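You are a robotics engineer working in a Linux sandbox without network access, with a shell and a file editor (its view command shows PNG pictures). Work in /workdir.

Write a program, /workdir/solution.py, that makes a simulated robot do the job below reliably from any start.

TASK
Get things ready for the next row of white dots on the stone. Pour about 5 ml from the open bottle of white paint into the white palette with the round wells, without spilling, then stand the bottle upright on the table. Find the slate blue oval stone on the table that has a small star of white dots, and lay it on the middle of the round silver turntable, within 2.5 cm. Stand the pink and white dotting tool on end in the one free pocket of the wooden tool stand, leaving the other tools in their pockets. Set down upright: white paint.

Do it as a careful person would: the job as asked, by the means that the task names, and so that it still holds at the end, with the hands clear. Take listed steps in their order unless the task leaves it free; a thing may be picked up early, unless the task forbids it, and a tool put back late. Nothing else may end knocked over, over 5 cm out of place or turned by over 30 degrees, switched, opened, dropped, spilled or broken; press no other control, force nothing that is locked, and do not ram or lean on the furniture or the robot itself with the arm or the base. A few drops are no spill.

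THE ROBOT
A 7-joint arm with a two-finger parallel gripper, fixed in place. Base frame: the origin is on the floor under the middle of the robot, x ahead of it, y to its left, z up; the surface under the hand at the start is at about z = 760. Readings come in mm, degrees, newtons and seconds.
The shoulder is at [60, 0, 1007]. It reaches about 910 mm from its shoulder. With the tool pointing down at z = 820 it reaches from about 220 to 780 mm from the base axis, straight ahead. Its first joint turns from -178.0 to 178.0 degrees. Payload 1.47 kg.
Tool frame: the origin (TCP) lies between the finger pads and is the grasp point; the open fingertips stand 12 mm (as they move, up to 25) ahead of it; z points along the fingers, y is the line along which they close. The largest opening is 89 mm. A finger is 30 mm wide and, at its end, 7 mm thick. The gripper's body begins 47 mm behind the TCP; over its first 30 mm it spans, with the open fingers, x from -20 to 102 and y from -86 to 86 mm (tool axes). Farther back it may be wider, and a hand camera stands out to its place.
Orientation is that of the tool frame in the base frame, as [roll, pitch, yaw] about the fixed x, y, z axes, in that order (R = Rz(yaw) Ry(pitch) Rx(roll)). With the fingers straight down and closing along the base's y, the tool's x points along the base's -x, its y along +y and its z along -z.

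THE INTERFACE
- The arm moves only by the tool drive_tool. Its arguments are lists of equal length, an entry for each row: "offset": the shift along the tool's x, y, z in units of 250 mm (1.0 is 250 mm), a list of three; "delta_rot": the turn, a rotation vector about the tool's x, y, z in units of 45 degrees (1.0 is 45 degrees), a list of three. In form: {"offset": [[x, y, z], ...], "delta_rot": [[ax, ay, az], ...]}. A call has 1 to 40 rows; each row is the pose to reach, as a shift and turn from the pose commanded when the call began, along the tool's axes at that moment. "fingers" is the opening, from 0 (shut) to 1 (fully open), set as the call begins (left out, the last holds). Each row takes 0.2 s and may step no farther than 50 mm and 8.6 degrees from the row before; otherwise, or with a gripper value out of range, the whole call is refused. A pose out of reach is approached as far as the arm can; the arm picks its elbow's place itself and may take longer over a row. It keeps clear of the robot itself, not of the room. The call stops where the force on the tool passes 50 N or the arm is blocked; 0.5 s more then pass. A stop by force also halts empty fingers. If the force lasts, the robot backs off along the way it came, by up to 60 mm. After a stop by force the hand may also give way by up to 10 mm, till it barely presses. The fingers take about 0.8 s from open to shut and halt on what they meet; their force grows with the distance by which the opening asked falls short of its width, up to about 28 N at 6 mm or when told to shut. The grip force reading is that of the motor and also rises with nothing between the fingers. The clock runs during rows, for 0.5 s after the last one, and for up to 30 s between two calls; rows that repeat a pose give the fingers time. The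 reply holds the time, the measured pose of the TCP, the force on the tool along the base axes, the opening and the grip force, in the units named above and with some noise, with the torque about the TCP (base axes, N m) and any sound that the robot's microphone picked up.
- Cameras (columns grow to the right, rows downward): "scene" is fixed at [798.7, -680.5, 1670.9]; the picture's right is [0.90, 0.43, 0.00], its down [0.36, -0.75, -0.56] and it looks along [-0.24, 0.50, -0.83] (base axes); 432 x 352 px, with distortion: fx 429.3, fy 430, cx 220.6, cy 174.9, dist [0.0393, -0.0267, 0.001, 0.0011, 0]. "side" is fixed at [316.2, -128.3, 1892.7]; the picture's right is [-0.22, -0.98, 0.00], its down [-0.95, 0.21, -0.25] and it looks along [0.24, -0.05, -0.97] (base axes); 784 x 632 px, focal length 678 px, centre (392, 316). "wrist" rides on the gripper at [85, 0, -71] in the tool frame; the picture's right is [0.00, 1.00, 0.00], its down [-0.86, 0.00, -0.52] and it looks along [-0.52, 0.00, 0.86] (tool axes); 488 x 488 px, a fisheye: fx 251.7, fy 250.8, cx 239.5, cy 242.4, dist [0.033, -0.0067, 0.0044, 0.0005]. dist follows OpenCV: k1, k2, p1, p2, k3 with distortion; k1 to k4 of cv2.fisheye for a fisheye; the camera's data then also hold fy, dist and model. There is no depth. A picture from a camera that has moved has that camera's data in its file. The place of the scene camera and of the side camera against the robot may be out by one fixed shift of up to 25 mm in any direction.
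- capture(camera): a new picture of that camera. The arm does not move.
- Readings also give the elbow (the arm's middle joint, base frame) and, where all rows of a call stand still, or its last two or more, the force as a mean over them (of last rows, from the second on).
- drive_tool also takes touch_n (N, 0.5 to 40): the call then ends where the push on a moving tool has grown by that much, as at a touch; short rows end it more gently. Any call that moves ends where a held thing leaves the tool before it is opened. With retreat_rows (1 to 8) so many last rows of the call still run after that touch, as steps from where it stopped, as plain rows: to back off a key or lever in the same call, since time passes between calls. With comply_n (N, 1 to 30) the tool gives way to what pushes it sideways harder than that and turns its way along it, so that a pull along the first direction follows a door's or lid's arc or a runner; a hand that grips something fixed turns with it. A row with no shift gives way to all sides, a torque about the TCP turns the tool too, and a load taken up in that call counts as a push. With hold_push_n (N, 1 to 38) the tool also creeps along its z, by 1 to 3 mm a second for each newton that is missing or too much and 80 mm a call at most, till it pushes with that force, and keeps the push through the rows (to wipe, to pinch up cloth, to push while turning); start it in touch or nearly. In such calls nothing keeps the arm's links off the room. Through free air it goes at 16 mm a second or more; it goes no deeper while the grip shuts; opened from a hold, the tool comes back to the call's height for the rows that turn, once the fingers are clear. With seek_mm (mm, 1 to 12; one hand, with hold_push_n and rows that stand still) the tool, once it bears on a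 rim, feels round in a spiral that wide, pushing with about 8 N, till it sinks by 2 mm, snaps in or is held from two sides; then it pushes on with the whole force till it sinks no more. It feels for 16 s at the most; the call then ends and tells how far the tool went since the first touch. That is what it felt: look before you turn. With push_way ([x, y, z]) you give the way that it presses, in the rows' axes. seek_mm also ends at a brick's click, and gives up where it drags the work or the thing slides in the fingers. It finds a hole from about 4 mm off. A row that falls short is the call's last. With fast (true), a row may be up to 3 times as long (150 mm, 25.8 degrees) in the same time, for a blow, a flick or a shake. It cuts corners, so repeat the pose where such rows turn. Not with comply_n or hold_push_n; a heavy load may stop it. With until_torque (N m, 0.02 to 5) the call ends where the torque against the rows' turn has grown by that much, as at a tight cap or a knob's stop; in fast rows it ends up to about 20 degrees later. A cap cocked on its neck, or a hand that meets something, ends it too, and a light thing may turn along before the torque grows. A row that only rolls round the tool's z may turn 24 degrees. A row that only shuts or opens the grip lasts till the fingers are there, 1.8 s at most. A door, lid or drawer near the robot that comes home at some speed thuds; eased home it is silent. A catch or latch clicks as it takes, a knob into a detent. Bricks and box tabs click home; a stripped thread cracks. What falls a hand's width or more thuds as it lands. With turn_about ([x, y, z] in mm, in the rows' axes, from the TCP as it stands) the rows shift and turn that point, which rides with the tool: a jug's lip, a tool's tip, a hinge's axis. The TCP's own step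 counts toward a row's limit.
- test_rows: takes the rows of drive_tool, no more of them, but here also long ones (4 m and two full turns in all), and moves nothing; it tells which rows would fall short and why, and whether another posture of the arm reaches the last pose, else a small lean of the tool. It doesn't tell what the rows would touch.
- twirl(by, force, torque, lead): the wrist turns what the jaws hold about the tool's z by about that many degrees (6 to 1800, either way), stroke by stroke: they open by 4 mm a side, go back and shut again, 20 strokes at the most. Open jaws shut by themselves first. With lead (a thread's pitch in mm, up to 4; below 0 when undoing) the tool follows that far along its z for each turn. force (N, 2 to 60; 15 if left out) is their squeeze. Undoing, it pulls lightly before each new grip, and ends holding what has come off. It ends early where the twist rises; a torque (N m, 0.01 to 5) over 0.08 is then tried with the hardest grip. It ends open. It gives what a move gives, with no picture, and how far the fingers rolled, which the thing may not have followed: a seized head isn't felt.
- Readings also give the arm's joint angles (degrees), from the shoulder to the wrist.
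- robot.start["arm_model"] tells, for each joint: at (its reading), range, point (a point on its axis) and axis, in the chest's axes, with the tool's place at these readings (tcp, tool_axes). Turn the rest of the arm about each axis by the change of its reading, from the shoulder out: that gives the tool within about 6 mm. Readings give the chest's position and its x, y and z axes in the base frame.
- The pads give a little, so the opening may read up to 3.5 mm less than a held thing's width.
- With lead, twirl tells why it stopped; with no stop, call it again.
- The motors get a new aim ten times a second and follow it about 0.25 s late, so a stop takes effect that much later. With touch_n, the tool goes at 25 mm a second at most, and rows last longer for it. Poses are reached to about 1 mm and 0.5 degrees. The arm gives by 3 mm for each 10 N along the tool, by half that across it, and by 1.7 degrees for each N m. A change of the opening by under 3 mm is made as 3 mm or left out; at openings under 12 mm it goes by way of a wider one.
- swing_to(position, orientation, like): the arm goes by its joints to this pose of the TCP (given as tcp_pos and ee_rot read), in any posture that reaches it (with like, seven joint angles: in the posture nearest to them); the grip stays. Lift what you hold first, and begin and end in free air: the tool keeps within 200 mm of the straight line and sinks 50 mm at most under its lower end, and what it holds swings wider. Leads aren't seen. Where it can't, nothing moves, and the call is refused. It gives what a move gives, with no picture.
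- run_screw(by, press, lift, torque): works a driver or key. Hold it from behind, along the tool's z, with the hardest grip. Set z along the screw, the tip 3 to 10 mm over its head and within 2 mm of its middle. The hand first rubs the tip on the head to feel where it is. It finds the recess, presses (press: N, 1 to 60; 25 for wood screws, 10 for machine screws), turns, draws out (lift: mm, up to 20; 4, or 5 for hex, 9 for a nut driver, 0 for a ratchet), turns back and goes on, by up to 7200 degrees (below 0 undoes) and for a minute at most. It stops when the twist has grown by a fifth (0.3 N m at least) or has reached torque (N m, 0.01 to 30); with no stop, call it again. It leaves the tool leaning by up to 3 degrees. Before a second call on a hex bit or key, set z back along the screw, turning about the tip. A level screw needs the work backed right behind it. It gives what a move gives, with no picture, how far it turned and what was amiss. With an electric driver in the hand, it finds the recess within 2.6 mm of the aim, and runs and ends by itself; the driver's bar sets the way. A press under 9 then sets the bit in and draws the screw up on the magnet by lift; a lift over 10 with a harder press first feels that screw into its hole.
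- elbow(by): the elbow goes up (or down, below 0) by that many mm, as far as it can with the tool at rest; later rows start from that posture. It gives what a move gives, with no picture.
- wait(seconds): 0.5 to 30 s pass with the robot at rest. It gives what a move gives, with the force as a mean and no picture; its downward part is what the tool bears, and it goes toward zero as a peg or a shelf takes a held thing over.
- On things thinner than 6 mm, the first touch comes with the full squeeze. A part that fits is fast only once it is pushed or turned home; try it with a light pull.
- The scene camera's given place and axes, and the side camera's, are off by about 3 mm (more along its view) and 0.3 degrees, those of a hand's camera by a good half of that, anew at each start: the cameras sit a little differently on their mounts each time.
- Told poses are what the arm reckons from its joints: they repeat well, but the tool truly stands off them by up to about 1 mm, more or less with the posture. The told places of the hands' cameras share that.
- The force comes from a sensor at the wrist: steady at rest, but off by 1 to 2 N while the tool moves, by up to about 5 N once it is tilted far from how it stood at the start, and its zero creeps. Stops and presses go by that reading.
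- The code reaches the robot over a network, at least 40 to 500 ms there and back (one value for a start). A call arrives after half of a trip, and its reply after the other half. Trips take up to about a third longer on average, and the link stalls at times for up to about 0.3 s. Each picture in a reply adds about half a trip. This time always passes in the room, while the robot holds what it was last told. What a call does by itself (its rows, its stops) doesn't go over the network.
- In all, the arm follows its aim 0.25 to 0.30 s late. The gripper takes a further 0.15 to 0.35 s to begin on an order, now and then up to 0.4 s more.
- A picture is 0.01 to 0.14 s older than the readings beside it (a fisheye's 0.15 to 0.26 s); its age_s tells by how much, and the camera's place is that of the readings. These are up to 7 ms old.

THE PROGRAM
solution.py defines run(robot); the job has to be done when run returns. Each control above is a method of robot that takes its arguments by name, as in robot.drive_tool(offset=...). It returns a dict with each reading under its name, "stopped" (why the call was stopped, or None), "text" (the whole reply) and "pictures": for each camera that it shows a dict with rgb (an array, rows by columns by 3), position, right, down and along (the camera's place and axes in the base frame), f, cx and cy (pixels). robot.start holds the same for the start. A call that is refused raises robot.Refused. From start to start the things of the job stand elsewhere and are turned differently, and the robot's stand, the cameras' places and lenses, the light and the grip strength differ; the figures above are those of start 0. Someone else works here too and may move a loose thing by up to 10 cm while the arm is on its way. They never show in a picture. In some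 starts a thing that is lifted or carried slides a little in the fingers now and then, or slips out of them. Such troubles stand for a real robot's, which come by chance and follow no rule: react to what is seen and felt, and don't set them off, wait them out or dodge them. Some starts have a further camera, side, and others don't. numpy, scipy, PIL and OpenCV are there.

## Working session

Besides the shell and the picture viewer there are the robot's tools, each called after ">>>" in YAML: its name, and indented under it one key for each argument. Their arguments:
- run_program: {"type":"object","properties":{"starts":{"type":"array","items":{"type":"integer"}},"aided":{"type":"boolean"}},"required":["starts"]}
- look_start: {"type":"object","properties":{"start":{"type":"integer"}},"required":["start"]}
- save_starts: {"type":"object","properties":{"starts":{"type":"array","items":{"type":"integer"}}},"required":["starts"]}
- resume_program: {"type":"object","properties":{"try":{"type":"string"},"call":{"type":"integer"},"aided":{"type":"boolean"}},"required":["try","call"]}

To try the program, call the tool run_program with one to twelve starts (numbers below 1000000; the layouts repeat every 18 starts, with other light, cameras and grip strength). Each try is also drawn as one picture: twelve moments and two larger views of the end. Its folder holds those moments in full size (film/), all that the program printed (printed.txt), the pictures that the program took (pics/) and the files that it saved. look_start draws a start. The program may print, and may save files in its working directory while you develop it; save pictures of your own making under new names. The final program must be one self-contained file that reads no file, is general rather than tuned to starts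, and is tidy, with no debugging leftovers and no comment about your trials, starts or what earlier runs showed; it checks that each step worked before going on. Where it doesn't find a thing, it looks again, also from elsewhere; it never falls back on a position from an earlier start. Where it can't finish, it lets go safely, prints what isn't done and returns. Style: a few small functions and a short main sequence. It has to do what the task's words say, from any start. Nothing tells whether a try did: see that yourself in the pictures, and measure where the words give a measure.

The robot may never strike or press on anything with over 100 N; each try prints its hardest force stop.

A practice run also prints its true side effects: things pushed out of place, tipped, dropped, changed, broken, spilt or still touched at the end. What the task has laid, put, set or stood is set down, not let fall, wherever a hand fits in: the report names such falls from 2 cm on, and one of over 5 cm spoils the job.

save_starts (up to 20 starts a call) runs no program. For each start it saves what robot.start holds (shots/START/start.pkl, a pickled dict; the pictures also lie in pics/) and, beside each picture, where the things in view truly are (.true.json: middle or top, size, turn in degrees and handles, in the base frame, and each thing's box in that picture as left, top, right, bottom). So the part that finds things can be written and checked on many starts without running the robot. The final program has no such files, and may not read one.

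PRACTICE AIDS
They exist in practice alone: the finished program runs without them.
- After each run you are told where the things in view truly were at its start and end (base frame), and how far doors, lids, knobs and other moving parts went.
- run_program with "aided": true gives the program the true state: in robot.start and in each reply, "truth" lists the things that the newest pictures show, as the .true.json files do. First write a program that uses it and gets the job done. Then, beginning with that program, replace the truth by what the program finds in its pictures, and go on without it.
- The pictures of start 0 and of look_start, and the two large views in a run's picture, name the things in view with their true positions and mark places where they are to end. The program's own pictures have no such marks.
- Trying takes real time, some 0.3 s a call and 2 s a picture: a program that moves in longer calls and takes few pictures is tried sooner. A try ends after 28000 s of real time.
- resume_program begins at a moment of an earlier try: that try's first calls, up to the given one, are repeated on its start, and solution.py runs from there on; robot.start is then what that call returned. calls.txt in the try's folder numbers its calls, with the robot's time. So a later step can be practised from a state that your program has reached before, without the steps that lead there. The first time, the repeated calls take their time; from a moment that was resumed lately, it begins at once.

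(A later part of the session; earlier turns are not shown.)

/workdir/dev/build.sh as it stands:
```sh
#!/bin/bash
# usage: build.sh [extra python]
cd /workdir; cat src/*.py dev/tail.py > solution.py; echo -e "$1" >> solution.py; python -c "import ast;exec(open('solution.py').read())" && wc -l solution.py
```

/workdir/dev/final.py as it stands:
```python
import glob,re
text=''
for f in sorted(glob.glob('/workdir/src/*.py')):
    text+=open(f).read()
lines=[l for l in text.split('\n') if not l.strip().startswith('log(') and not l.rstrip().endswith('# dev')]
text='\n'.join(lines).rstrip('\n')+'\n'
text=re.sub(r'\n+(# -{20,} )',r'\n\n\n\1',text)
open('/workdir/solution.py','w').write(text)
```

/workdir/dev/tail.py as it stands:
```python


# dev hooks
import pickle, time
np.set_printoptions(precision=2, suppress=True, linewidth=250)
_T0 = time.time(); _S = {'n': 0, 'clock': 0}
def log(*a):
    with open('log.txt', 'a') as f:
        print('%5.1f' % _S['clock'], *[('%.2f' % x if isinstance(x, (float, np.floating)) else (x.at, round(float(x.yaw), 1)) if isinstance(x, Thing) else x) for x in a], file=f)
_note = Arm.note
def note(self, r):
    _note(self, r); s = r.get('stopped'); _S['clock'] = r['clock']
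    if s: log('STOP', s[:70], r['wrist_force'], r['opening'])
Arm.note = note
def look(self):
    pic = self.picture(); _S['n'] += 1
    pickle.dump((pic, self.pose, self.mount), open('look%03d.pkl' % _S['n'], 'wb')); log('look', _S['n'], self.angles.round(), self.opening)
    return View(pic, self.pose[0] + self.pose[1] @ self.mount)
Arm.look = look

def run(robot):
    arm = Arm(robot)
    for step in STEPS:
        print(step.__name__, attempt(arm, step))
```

View /workdir/v/m.png

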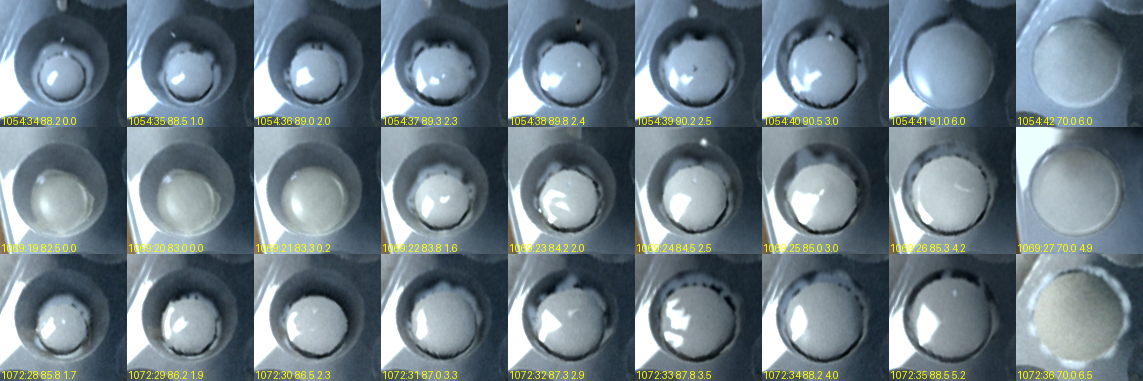

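```bash
cd /workdir; cat dev/x8.py; dev/build.sh "$(cat dev/x8.py)\nPOUR=True"
```

```text
def run(robot):
    """practice only: pour (or not), then empty the bottle on the table"""
    arm = Arm(robot)
    well = locate(arm, find_palette, "palette", 10, 35, -15)
    bottle = take_bottle(arm, well.at)
    mouth = held_mouth(arm, arm.look(), MOUTH)
    well, _ = approach(arm, find_palette, well, "palette", lambda thing: [short_of(thing.at)])
    arm.move(pouring(well.at, 55, mouth, 40), step=25)
    if POUR:
        try: dose(arm, well.at, held_mouth(arm, arm.look(), mouth))
        except Failed as why: print(why)
        arm.move(short_of(well.at)); arm.look()
    spot = well.at - 150 * heading(bearing(well.at) + 70)
    arm.drive(between(arm.pose, pouring(spot, 55, rise=90)))
    log(arm.drive(between(arm.pose, pouring(spot, 125, rise=90), 15)))
    for k in range(2):
        arm.drive([pouring(spot, 125, rise=90, roll=x) for x in (6, 12, 12, 6, 0)]); arm.note(robot.wait(seconds=5))
    arm.look()
959 solution.py
```

>>> run_program:
  starts: [1008,1012,1013,1023,1025]
  aided: true

```text
start 1008: the program ran to its end; ended at 133 s after 83 calls; force stops 0; side effects: paint white tipped; spilled 25 ml or g; paint white is still touched; something was spilt; picture: runs/051_start1008/film.png
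truly, at the start (base frame, mm): white paint bottle middle [279.0, 112.0, 810.0], turned 57.0 degrees; paint palette middle [766.0, -8.0, 766.0], turned 37.0 degrees; craft table top [620.0, -150.0, 760.0], turned -90.0 degrees; slate blue oval stone middle [622.0, -18.0, 770.0], turned -87.0 degrees; turntable top top [580.0, -420.0, 793.0], turned -90.0 degrees; pink and white dotting tool middle [703.0, -206.0, 766.0], turned 4.0 degrees; free tool stand pocket top [862.0, -258.0, 768.0], turned -90.0 degrees; paint bottle cap middle [410.0, 100.0, 767.0], turned -90.0 degrees; blue paint pot middle [610.0, 100.0, 774.0], turned -90.0 degrees; small mixing cup middle [545.0, 195.0, 780.0], turned -90.0 degrees; pink pot lid middle [650.0, 185.0, 784.0], turned -90.0 degrees; paper towel middle [638.0, -138.0, 760.0], its own corners [[507.0, 10.0, 760.0], [489.0, -269.0, 760.0], [769.0, -287.0, 760.0], [786.0, -7.0, 760.0]], 100% lying open; paint bottle cap middle [750.0, 140.0, 856.0], turned -105.0 degrees; pink paint pot middle [650.0, 185.0, 773.0], turned -90.0 degrees; wooden stirring stick middle [603.0, 270.0, 761.0], turned -94.0 degrees; bare oval cement stone middle [550.0, 310.0, 769.0], turned -102.0 degrees
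truly, at the end (base frame, mm): white paint bottle middle [720.0, -169.0, 903.0], turned -21.0 degrees; paint palette middle [766.0, -8.0, 766.0], turned 37.0 degrees; craft table top [620.0, -150.0, 760.0], turned -90.0 degrees; slate blue oval stone middle [622.0, -18.0, 770.0], turned -87.0 degrees; turntable top top [580.0, -420.0, 793.0], turned -90.0 degrees; pink and white dotting tool middle [703.0, -206.0, 766.0], turned 4.0 degrees; free tool stand pocket top [862.0, -258.0, 768.0], turned -90.0 degrees; yellow and white dotting tool middle [864.0, -158.0, 836.0], turned -43.0 degrees; purple and white dotting tool middle [864.0, -192.0, 836.0], turned -43.0 degrees; teal and white dotting tool middle [864.0, -124.0, 836.0], turned -47.0 degrees; paper towel middle [638.0, -138.0, 760.0], its own corners [[507.0, 10.0, 760.0], [489.0, -269.0, 760.0], [769.0, -287.0, 760.0], [787.0, -7.0, 760.0]], 100% lying open; green and white dotting tool middle [864.0, -226.0, 836.0], turned -43.0 degrees; orange dotting rod middle [898.0, -156.0, 828.0], turned -90.0 degrees; yellow dotting rod middle [898.0, -190.0, 828.0], turned -90.0 degrees; red dotting rod middle [898.0, -122.0, 828.0], turned -90.0 degrees; wooden tool stand middle [880.0, -190.0, 786.0], turned -90.0 degrees
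truly, parts that move: dial turns from 0 (shut) to 355 (open) degrees: 0 at the start, 0 to 0 on the way, 0 at the end; left table drawer slides from 0 (shut) to 320 (open) mm: 0 at the start, 0 to 0 on the way, 0 at the end

start 1012: the program ran to its end; ended at 154 s after 83 calls; force stops 0; side effects: paint white tipped; spilled 22 ml or g; paint white is still touched; something was spilt; picture: runs/051_start1012/film.png
truly, at the start (base frame, mm): white paint bottle middle [335.0, 228.0, 810.0], turned -78.0 degrees; paint palette middle [725.0, 61.0, 767.0], turned 84.0 degrees; craft table top [620.0, -50.0, 760.0], turned -90.0 degrees; slate blue oval stone middle [531.0, -38.0, 770.0], turned -87.0 degrees; turntable top top [580.0, -320.0, 793.0], turned -90.0 degrees; pink and white dotting tool middle [703.0, -106.0, 766.0], turned 4.0 degrees; free tool stand pocket top [862.0, -158.0, 768.0], turned -90.0 degrees; paint bottle cap middle [410.0, 200.0, 767.0], turned -90.0 degrees; paper towel middle [638.0, -38.0, 760.0], its own corners [[507.0, 110.0, 760.0], [489.0, -169.0, 760.0], [769.0, -187.0, 760.0], [787.0, 93.0, 760.0]], 100% lying open
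truly, at the end (base frame, mm): white paint bottle middle [684.0, -99.0, 903.0], turned 133.0 degrees; paint palette middle [725.0, 61.0, 767.0], turned 84.0 degrees; craft table top [620.0, -50.0, 760.0], turned -90.0 degrees; slate blue oval stone middle [531.0, -38.0, 770.0], turned -87.0 degrees; turntable top top [580.0, -320.0, 793.0], turned -90.0 degrees; pink and white dotting tool middle [703.0, -106.0, 766.0], turned 4.0 degrees; free tool stand pocket top [862.0, -158.0, 768.0], turned -90.0 degrees; paper towel middle [638.0, -38.0, 760.0], its own corners [[507.0, 110.0, 760.0], [489.0, -169.0, 760.0], [769.0, -187.0, 760.0], [787.0, 93.0, 760.0]], 100% lying open; purple and white dotting tool middle [864.0, -92.0, 836.0], turned -43.0 degrees; yellow and white dotting tool middle [864.0, -58.0, 836.0], turned -43.0 degrees; green and white dotting tool middle [864.0, -126.0, 836.0], turned -43.0 degrees; teal and white dotting tool middle [864.0, -24.0, 836.0], turned -47.0 degrees; cotton swab middle [685.0, -235.0, 762.0], turned -86.0 degrees; cotton swab middle [663.0, -235.0, 762.0], turned -93.0 degrees; cotton swab middle [641.0, -235.0, 762.0], turned -100.0 degrees; yellow dotting rod middle [898.0, -90.0, 828.0], turned -90.0 degrees
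truly, parts that move: work lamp head turns from -40 (shut) to 40 (open) degrees: -0 at the start, -0 to -0 on the way, -0 at the end

start 1013: the program ran to its end; ended at 150 s after 91 calls; force stops 0; side effects: paint white tipped; spilled 22 ml or g; paint white is still touched; something was spilt; picture: runs/051_start1013/film.png
truly, at the start (base frame, mm): white paint bottle middle [368.0, 210.0, 810.0], turned 5.0 degrees; paint palette middle [563.0, 359.0, 766.0], turned -176.0 degrees; craft table top [670.0, 200.0, 760.0], turned -90.0 degrees; slate blue oval stone middle [710.0, 342.0, 770.0], turned -87.0 degrees; turntable top top [630.0, -70.0, 793.0], turned -90.0 degrees; pink and white dotting tool middle [753.0, 144.0, 766.0], turned 4.0 degrees; free tool stand pocket top [912.0, 92.0, 768.0], turned -90.0 degrees; turntable plate middle [630.0, -70.0, 788.0], turned to -0.0 degrees (shut 0.0, open 360.0); painting turntable middle [630.0, -70.0, 770.0], turned -90.0 degrees; cotton swab middle [691.0, 15.0, 762.0], turned -100.0 degrees; cotton swab middle [713.0, 15.0, 762.0], turned -93.0 degrees; cotton swab middle [735.0, 15.0, 762.0], turned -86.0 degrees; paper towel middle [688.0, 212.0, 760.0], its own corners [[557.0, 360.0, 760.0], [540.0, 81.0, 760.0], [819.0, 63.0, 760.0], [837.0, 343.0, 760.0]], 100% lying open; rinsing water cup middle [800.0, -35.0, 798.0], turned -90.0 degrees; black round stone middle [600.0, -230.0, 770.0], turned -82.0 degrees; right table drawer middle [469.0, -180.0, 659.0], slid to 0.0 (shut 0.0, open 320.0)
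truly, at the end (base frame, mm): white paint bottle middle [593.0, 180.0, 902.0], turned 43.0 degrees; paint palette middle [563.0, 359.0, 766.0], turned -176.0 degrees; craft table top [670.0, 200.0, 760.0], turned -90.0 degrees; slate blue oval stone middle [710.0, 342.0, 770.0], turned -87.0 degrees; turntable top top [630.0, -70.0, 793.0], turned -90.0 degrees; pink and white dotting tool middle [753.0, 144.0, 766.0], turned 4.0 degrees; free tool stand pocket top [912.0, 92.0, 768.0], turned -90.0 degrees; paper towel middle [688.0, 212.0, 760.0], its own corners [[557.0, 360.0, 760.0], [540.0, 81.0, 760.0], [819.0, 63.0, 760.0], [837.0, 343.0, 760.0]], 100% lying open; cotton swab middle [691.0, 15.0, 762.0], turned -100.0 degrees; cotton swab middle [713.0, 15.0, 762.0], turned -93.0 degrees; cotton swab middle [735.0, 15.0, 762.0], turned -86.0 degrees; turntable plate middle [630.0, -70.0, 788.0], turned to -0.0 degrees (shut 0.0, open 360.0); painting turntable middle [630.0, -70.0, 770.0], turned -90.0 degrees; blue paint pot middle [660.0, 450.0, 774.0], turned -90.0 degrees; paint bottle cap middle [460.0, 450.0, 767.0], turned -90.0 degrees; rinsing water cup middle [800.0, -35.0, 798.0], turned -90.0 degrees
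truly, parts that move: turntable plate turns from 0 (shut) to 360 (open) degrees: -0 at the start, -0 to -0 on the way, -0 at the end; right table drawer slides from 0 (shut) to 320 (open) mm: 0 at the start, 0 to 0 on the way, 0 at the end

start 1023: the program ran to its end; ended at 174 s after 118 calls; force stops 0; side effects: paint white tipped; spilled 21 ml or g; paint white is still touched; something was spilt; picture: runs/051_start1023/film.png
truly, at the start (base frame, mm): white paint bottle middle [432.0, 476.0, 810.0], turned -111.0 degrees; paint palette middle [777.0, 274.0, 767.0], turned -97.0 degrees; craft table top [620.0, 150.0, 760.0], turned -90.0 degrees; slate blue oval stone middle [571.0, 194.0, 770.0], turned -87.0 degrees; turntable top top [580.0, -120.0, 793.0], turned -90.0 degrees; pink and white dotting tool middle [703.0, 94.0, 766.0], turned 4.0 degrees; free tool stand pocket top [862.0, 42.0, 768.0], turned -90.0 degrees; paint bottle cap middle [410.0, 400.0, 767.0], turned -90.0 degrees; small mixing cup middle [545.0, 495.0, 780.0], turned -90.0 degrees; blue paint pot middle [610.0, 400.0, 774.0], turned -90.0 degrees; pink pot lid middle [650.0, 485.0, 784.0], turned -90.0 degrees; bare oval cement stone middle [550.0, 610.0, 769.0], turned -102.0 degrees; pink paint pot middle [650.0, 485.0, 773.0], turned -90.0 degrees; wooden stirring stick middle [603.0, 570.0, 761.0], turned -94.0 degrees; paint bottle cap middle [750.0, 440.0, 856.0], turned -105.0 degrees
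truly, at the end (base frame, mm): white paint bottle middle [775.0, 74.0, 895.0], turned 149.0 degrees; paint palette middle [777.0, 274.0, 767.0], turned -97.0 degrees; craft table top [620.0, 150.0, 760.0], turned -90.0 degrees; slate blue oval stone middle [571.0, 194.0, 770.0], turned -87.0 degrees; turntable top top [580.0, -120.0, 793.0], turned -90.0 degrees; pink and white dotting tool middle [703.0, 96.0, 766.0], turned 4.0 degrees; free tool stand pocket top [862.0, 42.0, 768.0], turned -90.0 degrees; green and white dotting tool middle [864.0, 74.0, 836.0], turned -43.0 degrees; purple and white dotting tool middle [864.0, 108.0, 836.0], turned -43.0 degrees; yellow and white dotting tool middle [864.0, 142.0, 836.0], turned -43.0 degrees; green dotting rod middle [898.0, 76.0, 828.0], turned -90.0 degrees; teal and white dotting tool middle [864.0, 176.0, 836.0], turned -47.0 degrees; yellow dotting rod middle [898.0, 110.0, 828.0], turned -90.0 degrees; blue dotting rod middle [898.0, 42.0, 828.0], turned -90.0 degrees; orange dotting rod middle [898.0, 144.0, 828.0], turned -90.0 degrees; wooden tool stand middle [880.0, 110.0, 786.0], turned -90.0 degrees
truly, parts that move: turntable plate turns from 0 (shut) to 360 (open) degrees: -0 at the start, -0 to -0 on the way, -0 at the end; work lamp head turns from -40 (shut) to 40 (open) degrees: -0 at the start, -0 to -0 on the way, -0 at the end; dial turns from 0 (shut) to 355 (open) degrees: 0 at the start, 0 to 0 on the way, 0 at the end

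start 1025: the program ran to its end; ended at 131 s after 76 calls; force stops 0; side effects: paint white tipped; spilled 28 ml or g; paint white is still touched; something was spilt; picture: runs/051_start1025/film.png
truly, at the start (base frame, mm): white paint bottle middle [279.0, 410.0, 810.0], turned -54.0 degrees; paint palette middle [760.0, 172.0, 767.0], turned 161.0 degrees; craft table top [620.0, 100.0, 760.0], turned -90.0 degrees; slate blue oval stone middle [742.0, -11.0, 770.0], turned -87.0 degrees; turntable top top [580.0, -170.0, 793.0], turned -90.0 degrees; pink and white dotting tool middle [703.0, 44.0, 766.0], turned 4.0 degrees; free tool stand pocket top [862.0, -8.0, 768.0], turned -90.0 degrees; turntable plate middle [580.0, -170.0, 788.0], turned to -0.0 degrees (shut 0.0, open 360.0); black round stone middle [550.0, -330.0, 770.0], turned -82.0 degrees; teal oval stone middle [545.0, -430.0, 769.0], turned -10.0 degrees; cotton swab middle [641.0, -85.0, 762.0], turned -100.0 degrees; varnish brush middle [625.0, -400.0, 765.0], turned 91.0 degrees; cotton swab middle [663.0, -85.0, 762.0], turned -93.0 degrees; cotton swab middle [685.0, -85.0, 762.0], turned -86.0 degrees; rinsing water cup middle [750.0, -135.0, 798.0], turned -90.0 degrees
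truly, at the end (base frame, mm): white paint bottle middle [722.0, -3.0, 901.0], turned 114.0 degrees; paint palette middle [760.0, 172.0, 767.0], turned 162.0 degrees; craft table top [620.0, 100.0, 760.0], turned -90.0 degrees; slate blue oval stone middle [742.0, -11.0, 770.0], turned -87.0 degrees; turntable top top [580.0, -170.0, 793.0], turned -90.0 degrees; pink and white dotting tool middle [703.0, 38.0, 766.0], turned 5.0 degrees; free tool stand pocket top [862.0, -8.0, 768.0], turned -90.0 degrees; green and white dotting tool middle [864.0, 24.0, 836.0], turned -43.0 degrees; purple and white dotting tool middle [864.0, 58.0, 836.0], turned -43.0 degrees; cotton swab middle [685.0, -85.0, 762.0], turned -86.0 degrees; cotton swab middle [663.0, -85.0, 762.0], turned -93.0 degrees; rinsing water cup middle [750.0, -135.0, 798.0], turned -90.0 degrees; yellow and white dotting tool middle [864.0, 92.0, 836.0], turned -43.0 degrees; cotton swab middle [641.0, -85.0, 762.0], turned -100.0 degrees; blue dotting rod middle [898.0, -8.0, 828.0], turned -90.0 degrees; green dotting rod middle [898.0, 26.0, 828.0], turned -90.0 degrees
truly, parts that move: turntable plate turns from 0 (shut) to 360 (open) degrees: -0 at the start, -0 to -0 on the way, -0 at the end; work lamp head turns from -40 (shut) to 40 (open) degrees: -0 at the start, -0 to -0 on the way, -0 at the end
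```

```bash
cd /workdir; python dev/final.py; wc -l solution.py; awk 'length>120{print FILENAME": "FNR}' solution.py; python -c "exec(open('solution.py').read()); print('ok')"; grep -n -E "open\(|pickle|truth|^\s*log\(|STEPS|# dev" solution.py; grep -n "#" solution.py; sed -n '/^def paint_patch/,/^def pink_at/p;/^def trickle/,/^def locate_pocket/p' solution.py
```

```text
904 solution.py
ok
15:CAMERA = np.array([85.0, 0.0, -71.0])  # tool frame
20:WELLS = np.array([[x, y, 0.0] for x in (0.0, -41.5) for y in (0.0, 42.0, -42.0)])  # from the white well
25:DOSE = 5.0  # ml
26:CARRY = 50.0  # how high the bottle is carried: just clear of the low things on the table
27:ROCK = 12.0  # the bottle is rolled this far and back at each step of the pour, lest the paint hang and then gush
28:HOVER = 20.0  # how far over its place a held thing begins to feel its way down
45:# ---------------------------------------------------------------- geometry
83:HOLD = hand(0, 70)  # the hand on the upright bottle
84:MOUTH = HOLD.T @ (45 * UP) + (0, 0, 5)  # the held bottle's mouth in the tool frame
87:# ---------------------------------------------------------------- seeing
328:    doubt = 0.2 * dry * (radii[4:-7] > 14)  # the rim of a dry well may pass for a wide patch
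341:    if before > 2 and (clearness < 0.38 or amount < before - 1.1):  # in a full well the patch blends with the rim
360:# ---------------------------------------------------------------- moving
452:        self.way_back = None  # the poses over and at the place that the held thing came from
547:# ---------------------------------------------------------------- routes
615:# ---------------------------------------------------------------- shared steps
692:# ---------------------------------------------------------------- the paint
727:        if poured + 0.6 + max(0, poured - before - 0.8) > DOSE:  # with what is still on its way
776:# ---------------------------------------------------------------- the stone
805:# ---------------------------------------------------------------- the dotting tool
822:    if lean > 4:  # this hold cannot turn it upright, so it is to be laid down nearer
863:# ---------------------------------------------------------------- the job
def paint_patch(view, well, dry):
    """The light round patch in the well: its radius, how clearly it shows and whether it is heaped up."""
    far, radii = heading(yaw_of(well - view.eye)), np.arange(5, 22, 0.25)
    rings = circle(view.plan(well[2], 5.25, 0.75, well - 1.5 * far).reshape(-1, 1, 1, 3), radii)
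    level = np.log(light(view.colours(rings.reshape(-1, 36, 3))) + 10).reshape(rings.shape[:3])
    edges = np.tanh((level[:, 1:-10] - level[:, 7:-4]) / 0.1).mean(2)
    doubt = 0.2 * dry * (radii[4:-7] > 14)  # the rim of a dry well may pass for a wide patch
    middle, first = np.unravel_index((edges - doubt).argmax(), edges.shape)
    radius, clearness, across = radii[first + 4], edges[middle, first], level[middle, first:first + 12]
    shadow = np.median((across[0] - across[4:10].min(0))[circle(0, 1.0)[0] @ far < -0.25])
    lumps = np.median(abs(np.diff(across[6:].mean(0), 2)))
    return radius, clearness, clearness > 0.6 and shadow + 2 * lumps > (0.23 if radius > 15 else 0.3)


def gauge(view, well, before):
    """The ml of paint in the well, given the reading before; a heap covers less than as much paint lying flat."""
    radius, clearness, heaped = paint_patch(view, well, before < 1)
    scale = ([7, 12, 13.7, 14.2, 17], [0.3, 2.6, 3.6, 4.2, 7]) if heaped else ([12, 15.5, 16.2, 19], [0, 3, 4.5, 6.5])
    amount = np.interp(radius, *scale)
    if before > 2 and (clearness < 0.38 or amount < before - 1.1):  # in a full well the patch blends with the rim
        return DOSE
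    if clearness < 0.38:
        raise Failed("the well is not under the bottle's lip")
    return amount


def well_changed(first, second, well):
    """Whether light and dark lie differently in the well in two pictures from one place."""
    places = first.plan(well[2], 12, 0.5, well)
    ratio = blur(np.log((light(first.colours(places)) + 10) / (light(second.colours(places)) + 10)), 1.5)
    return abs(ratio - ratio.mean()).mean() > 0.04


def pink_at(view, point):
def trickle(arm, well, mouth, tilt, poured):
    """Tilts the bottle on in small steps till the well holds enough or fills fast; gives the tilt and the ml."""
    aim, now = pouring(well, tilt, mouth), mouth
    arm.move(aim, step=15)
    while tilt < 106:
        view = arm.look()
        before, poured = poured, gauge(view, well, poured)
        if poured + 0.6 + max(0, poured - before - 0.8) > DOSE:  # with what is still on its way
            return tilt, poured
        if poured < 2:
            now = held_mouth(arm, view, now)
        tilt += np.interp(tilt, [78, 82], [1.0, 0.4])
        target = well - at_height(aim[1] @ (now - mouth), 0)
        rows = [pouring(target, tilt, mouth, roll=ROCK * part) for part in (0.5, 1, 1, 0.5, 0, 0, 0)]
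        if arm.drive(rows, aim):
            raise Failed("the pour was stopped")
        aim = rows[-1]
    raise Beyond("no more paint comes out of the bottle")


def dose(arm, well, mouth):
    """Pours, tilts the bottle back for a look at the well, and pours on while it holds too little."""
    tilt, rest = 78.0, pouring(well, 70, mouth)
    try:
        arm.move(rest, step=15)
        first = arm.look()
        poured = at_first = gauge(first, well, 0)
        for _ in range(6):
            tilt, poured = trickle(arm, well, mouth, tilt - 2, poured)
            arm.move(rest)
            view = arm.look()
            poured = max(poured, gauge(view, well, poured)) if well_changed(first, view, well) else at_first
            if poured > DOSE - 1:
                return
        raise Beyond("too little paint is in the well")
    finally:
        if arm.way_back:
            arm.move(rest, pouring(well, 55, mouth, 50), step=25)


def pour_paint(arm):
    well = locate(arm, find_palette, "palette", 10, 35, -15)
    bottle = take_bottle(arm, well.at)
    mouth = held_mouth(arm, arm.look(), MOUTH)
    well, _ = approach(arm, find_palette, well, "palette", lambda thing: [short_of(thing.at)])
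    arm.move(pouring(well.at, 55, mouth, 40), step=25)
    dose(arm, well.at, held_mouth(arm, arm.look(), mouth))
    try:
        put_back(arm)
        arm.move(raised(arm.pose, 90 - CARRY))
        if not bottle_stands(arm.look(), bottle):
            raise Failed("the bottle does not stand upright")
    except Failed as why:
        raise Beyond(f"the paint is poured, but {why}") from why


# ---------------------------------------------------------------- the stone

def take_stone(arm, turntable):
    """Lifts the stone by its sides or, where a finger finds no room there, by its ends; gives the route."""
    stone = locate(arm, find_stone, "stone", 10, 35, -15)
    ground = TURNTABLE_TOP if apart(stone.at, turntable) < TURNTABLE_RADIUS else TABLE
    for span, opening in ((STONE_WIDTH, 68), (STONE_LENGTH, 89)):
        stone, route = approach(arm, lambda view: find_stone(view, ground), stone, "stone",
                                lambda thing: arm.choose(stone_routes(thing, span, ground, turntable)))
        try:
            pick(arm, route[1], span, opening, TURNTABLE_TOP + HOVER - ground)
            return route
        except Blocked:
            arm.move(route[0], step=20)
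    raise Failed("the fingers find no room beside the stone")


def lay_stone(arm):
    turntable = locate(arm, find_turntable, "turntable", -20, -45, 5)
    route = take_stone(arm, turntable.at)
    arm.move(route[2], step=25)
    set_down(arm, route[3])
    arm.move(route[4], above(turntable.at))
    view = arm.look()
    turntable = nearest(find_turntable(view), turntable.at, 150) or turntable
    if nearest(find_stone(view, TURNTABLE_TOP), turntable.at, 15) is None:
        raise Failed("the stone is not on the middle of the turntable")


# ---------------------------------------------------------------- the dotting tool

def locate_pocket(arm, yaw):
```

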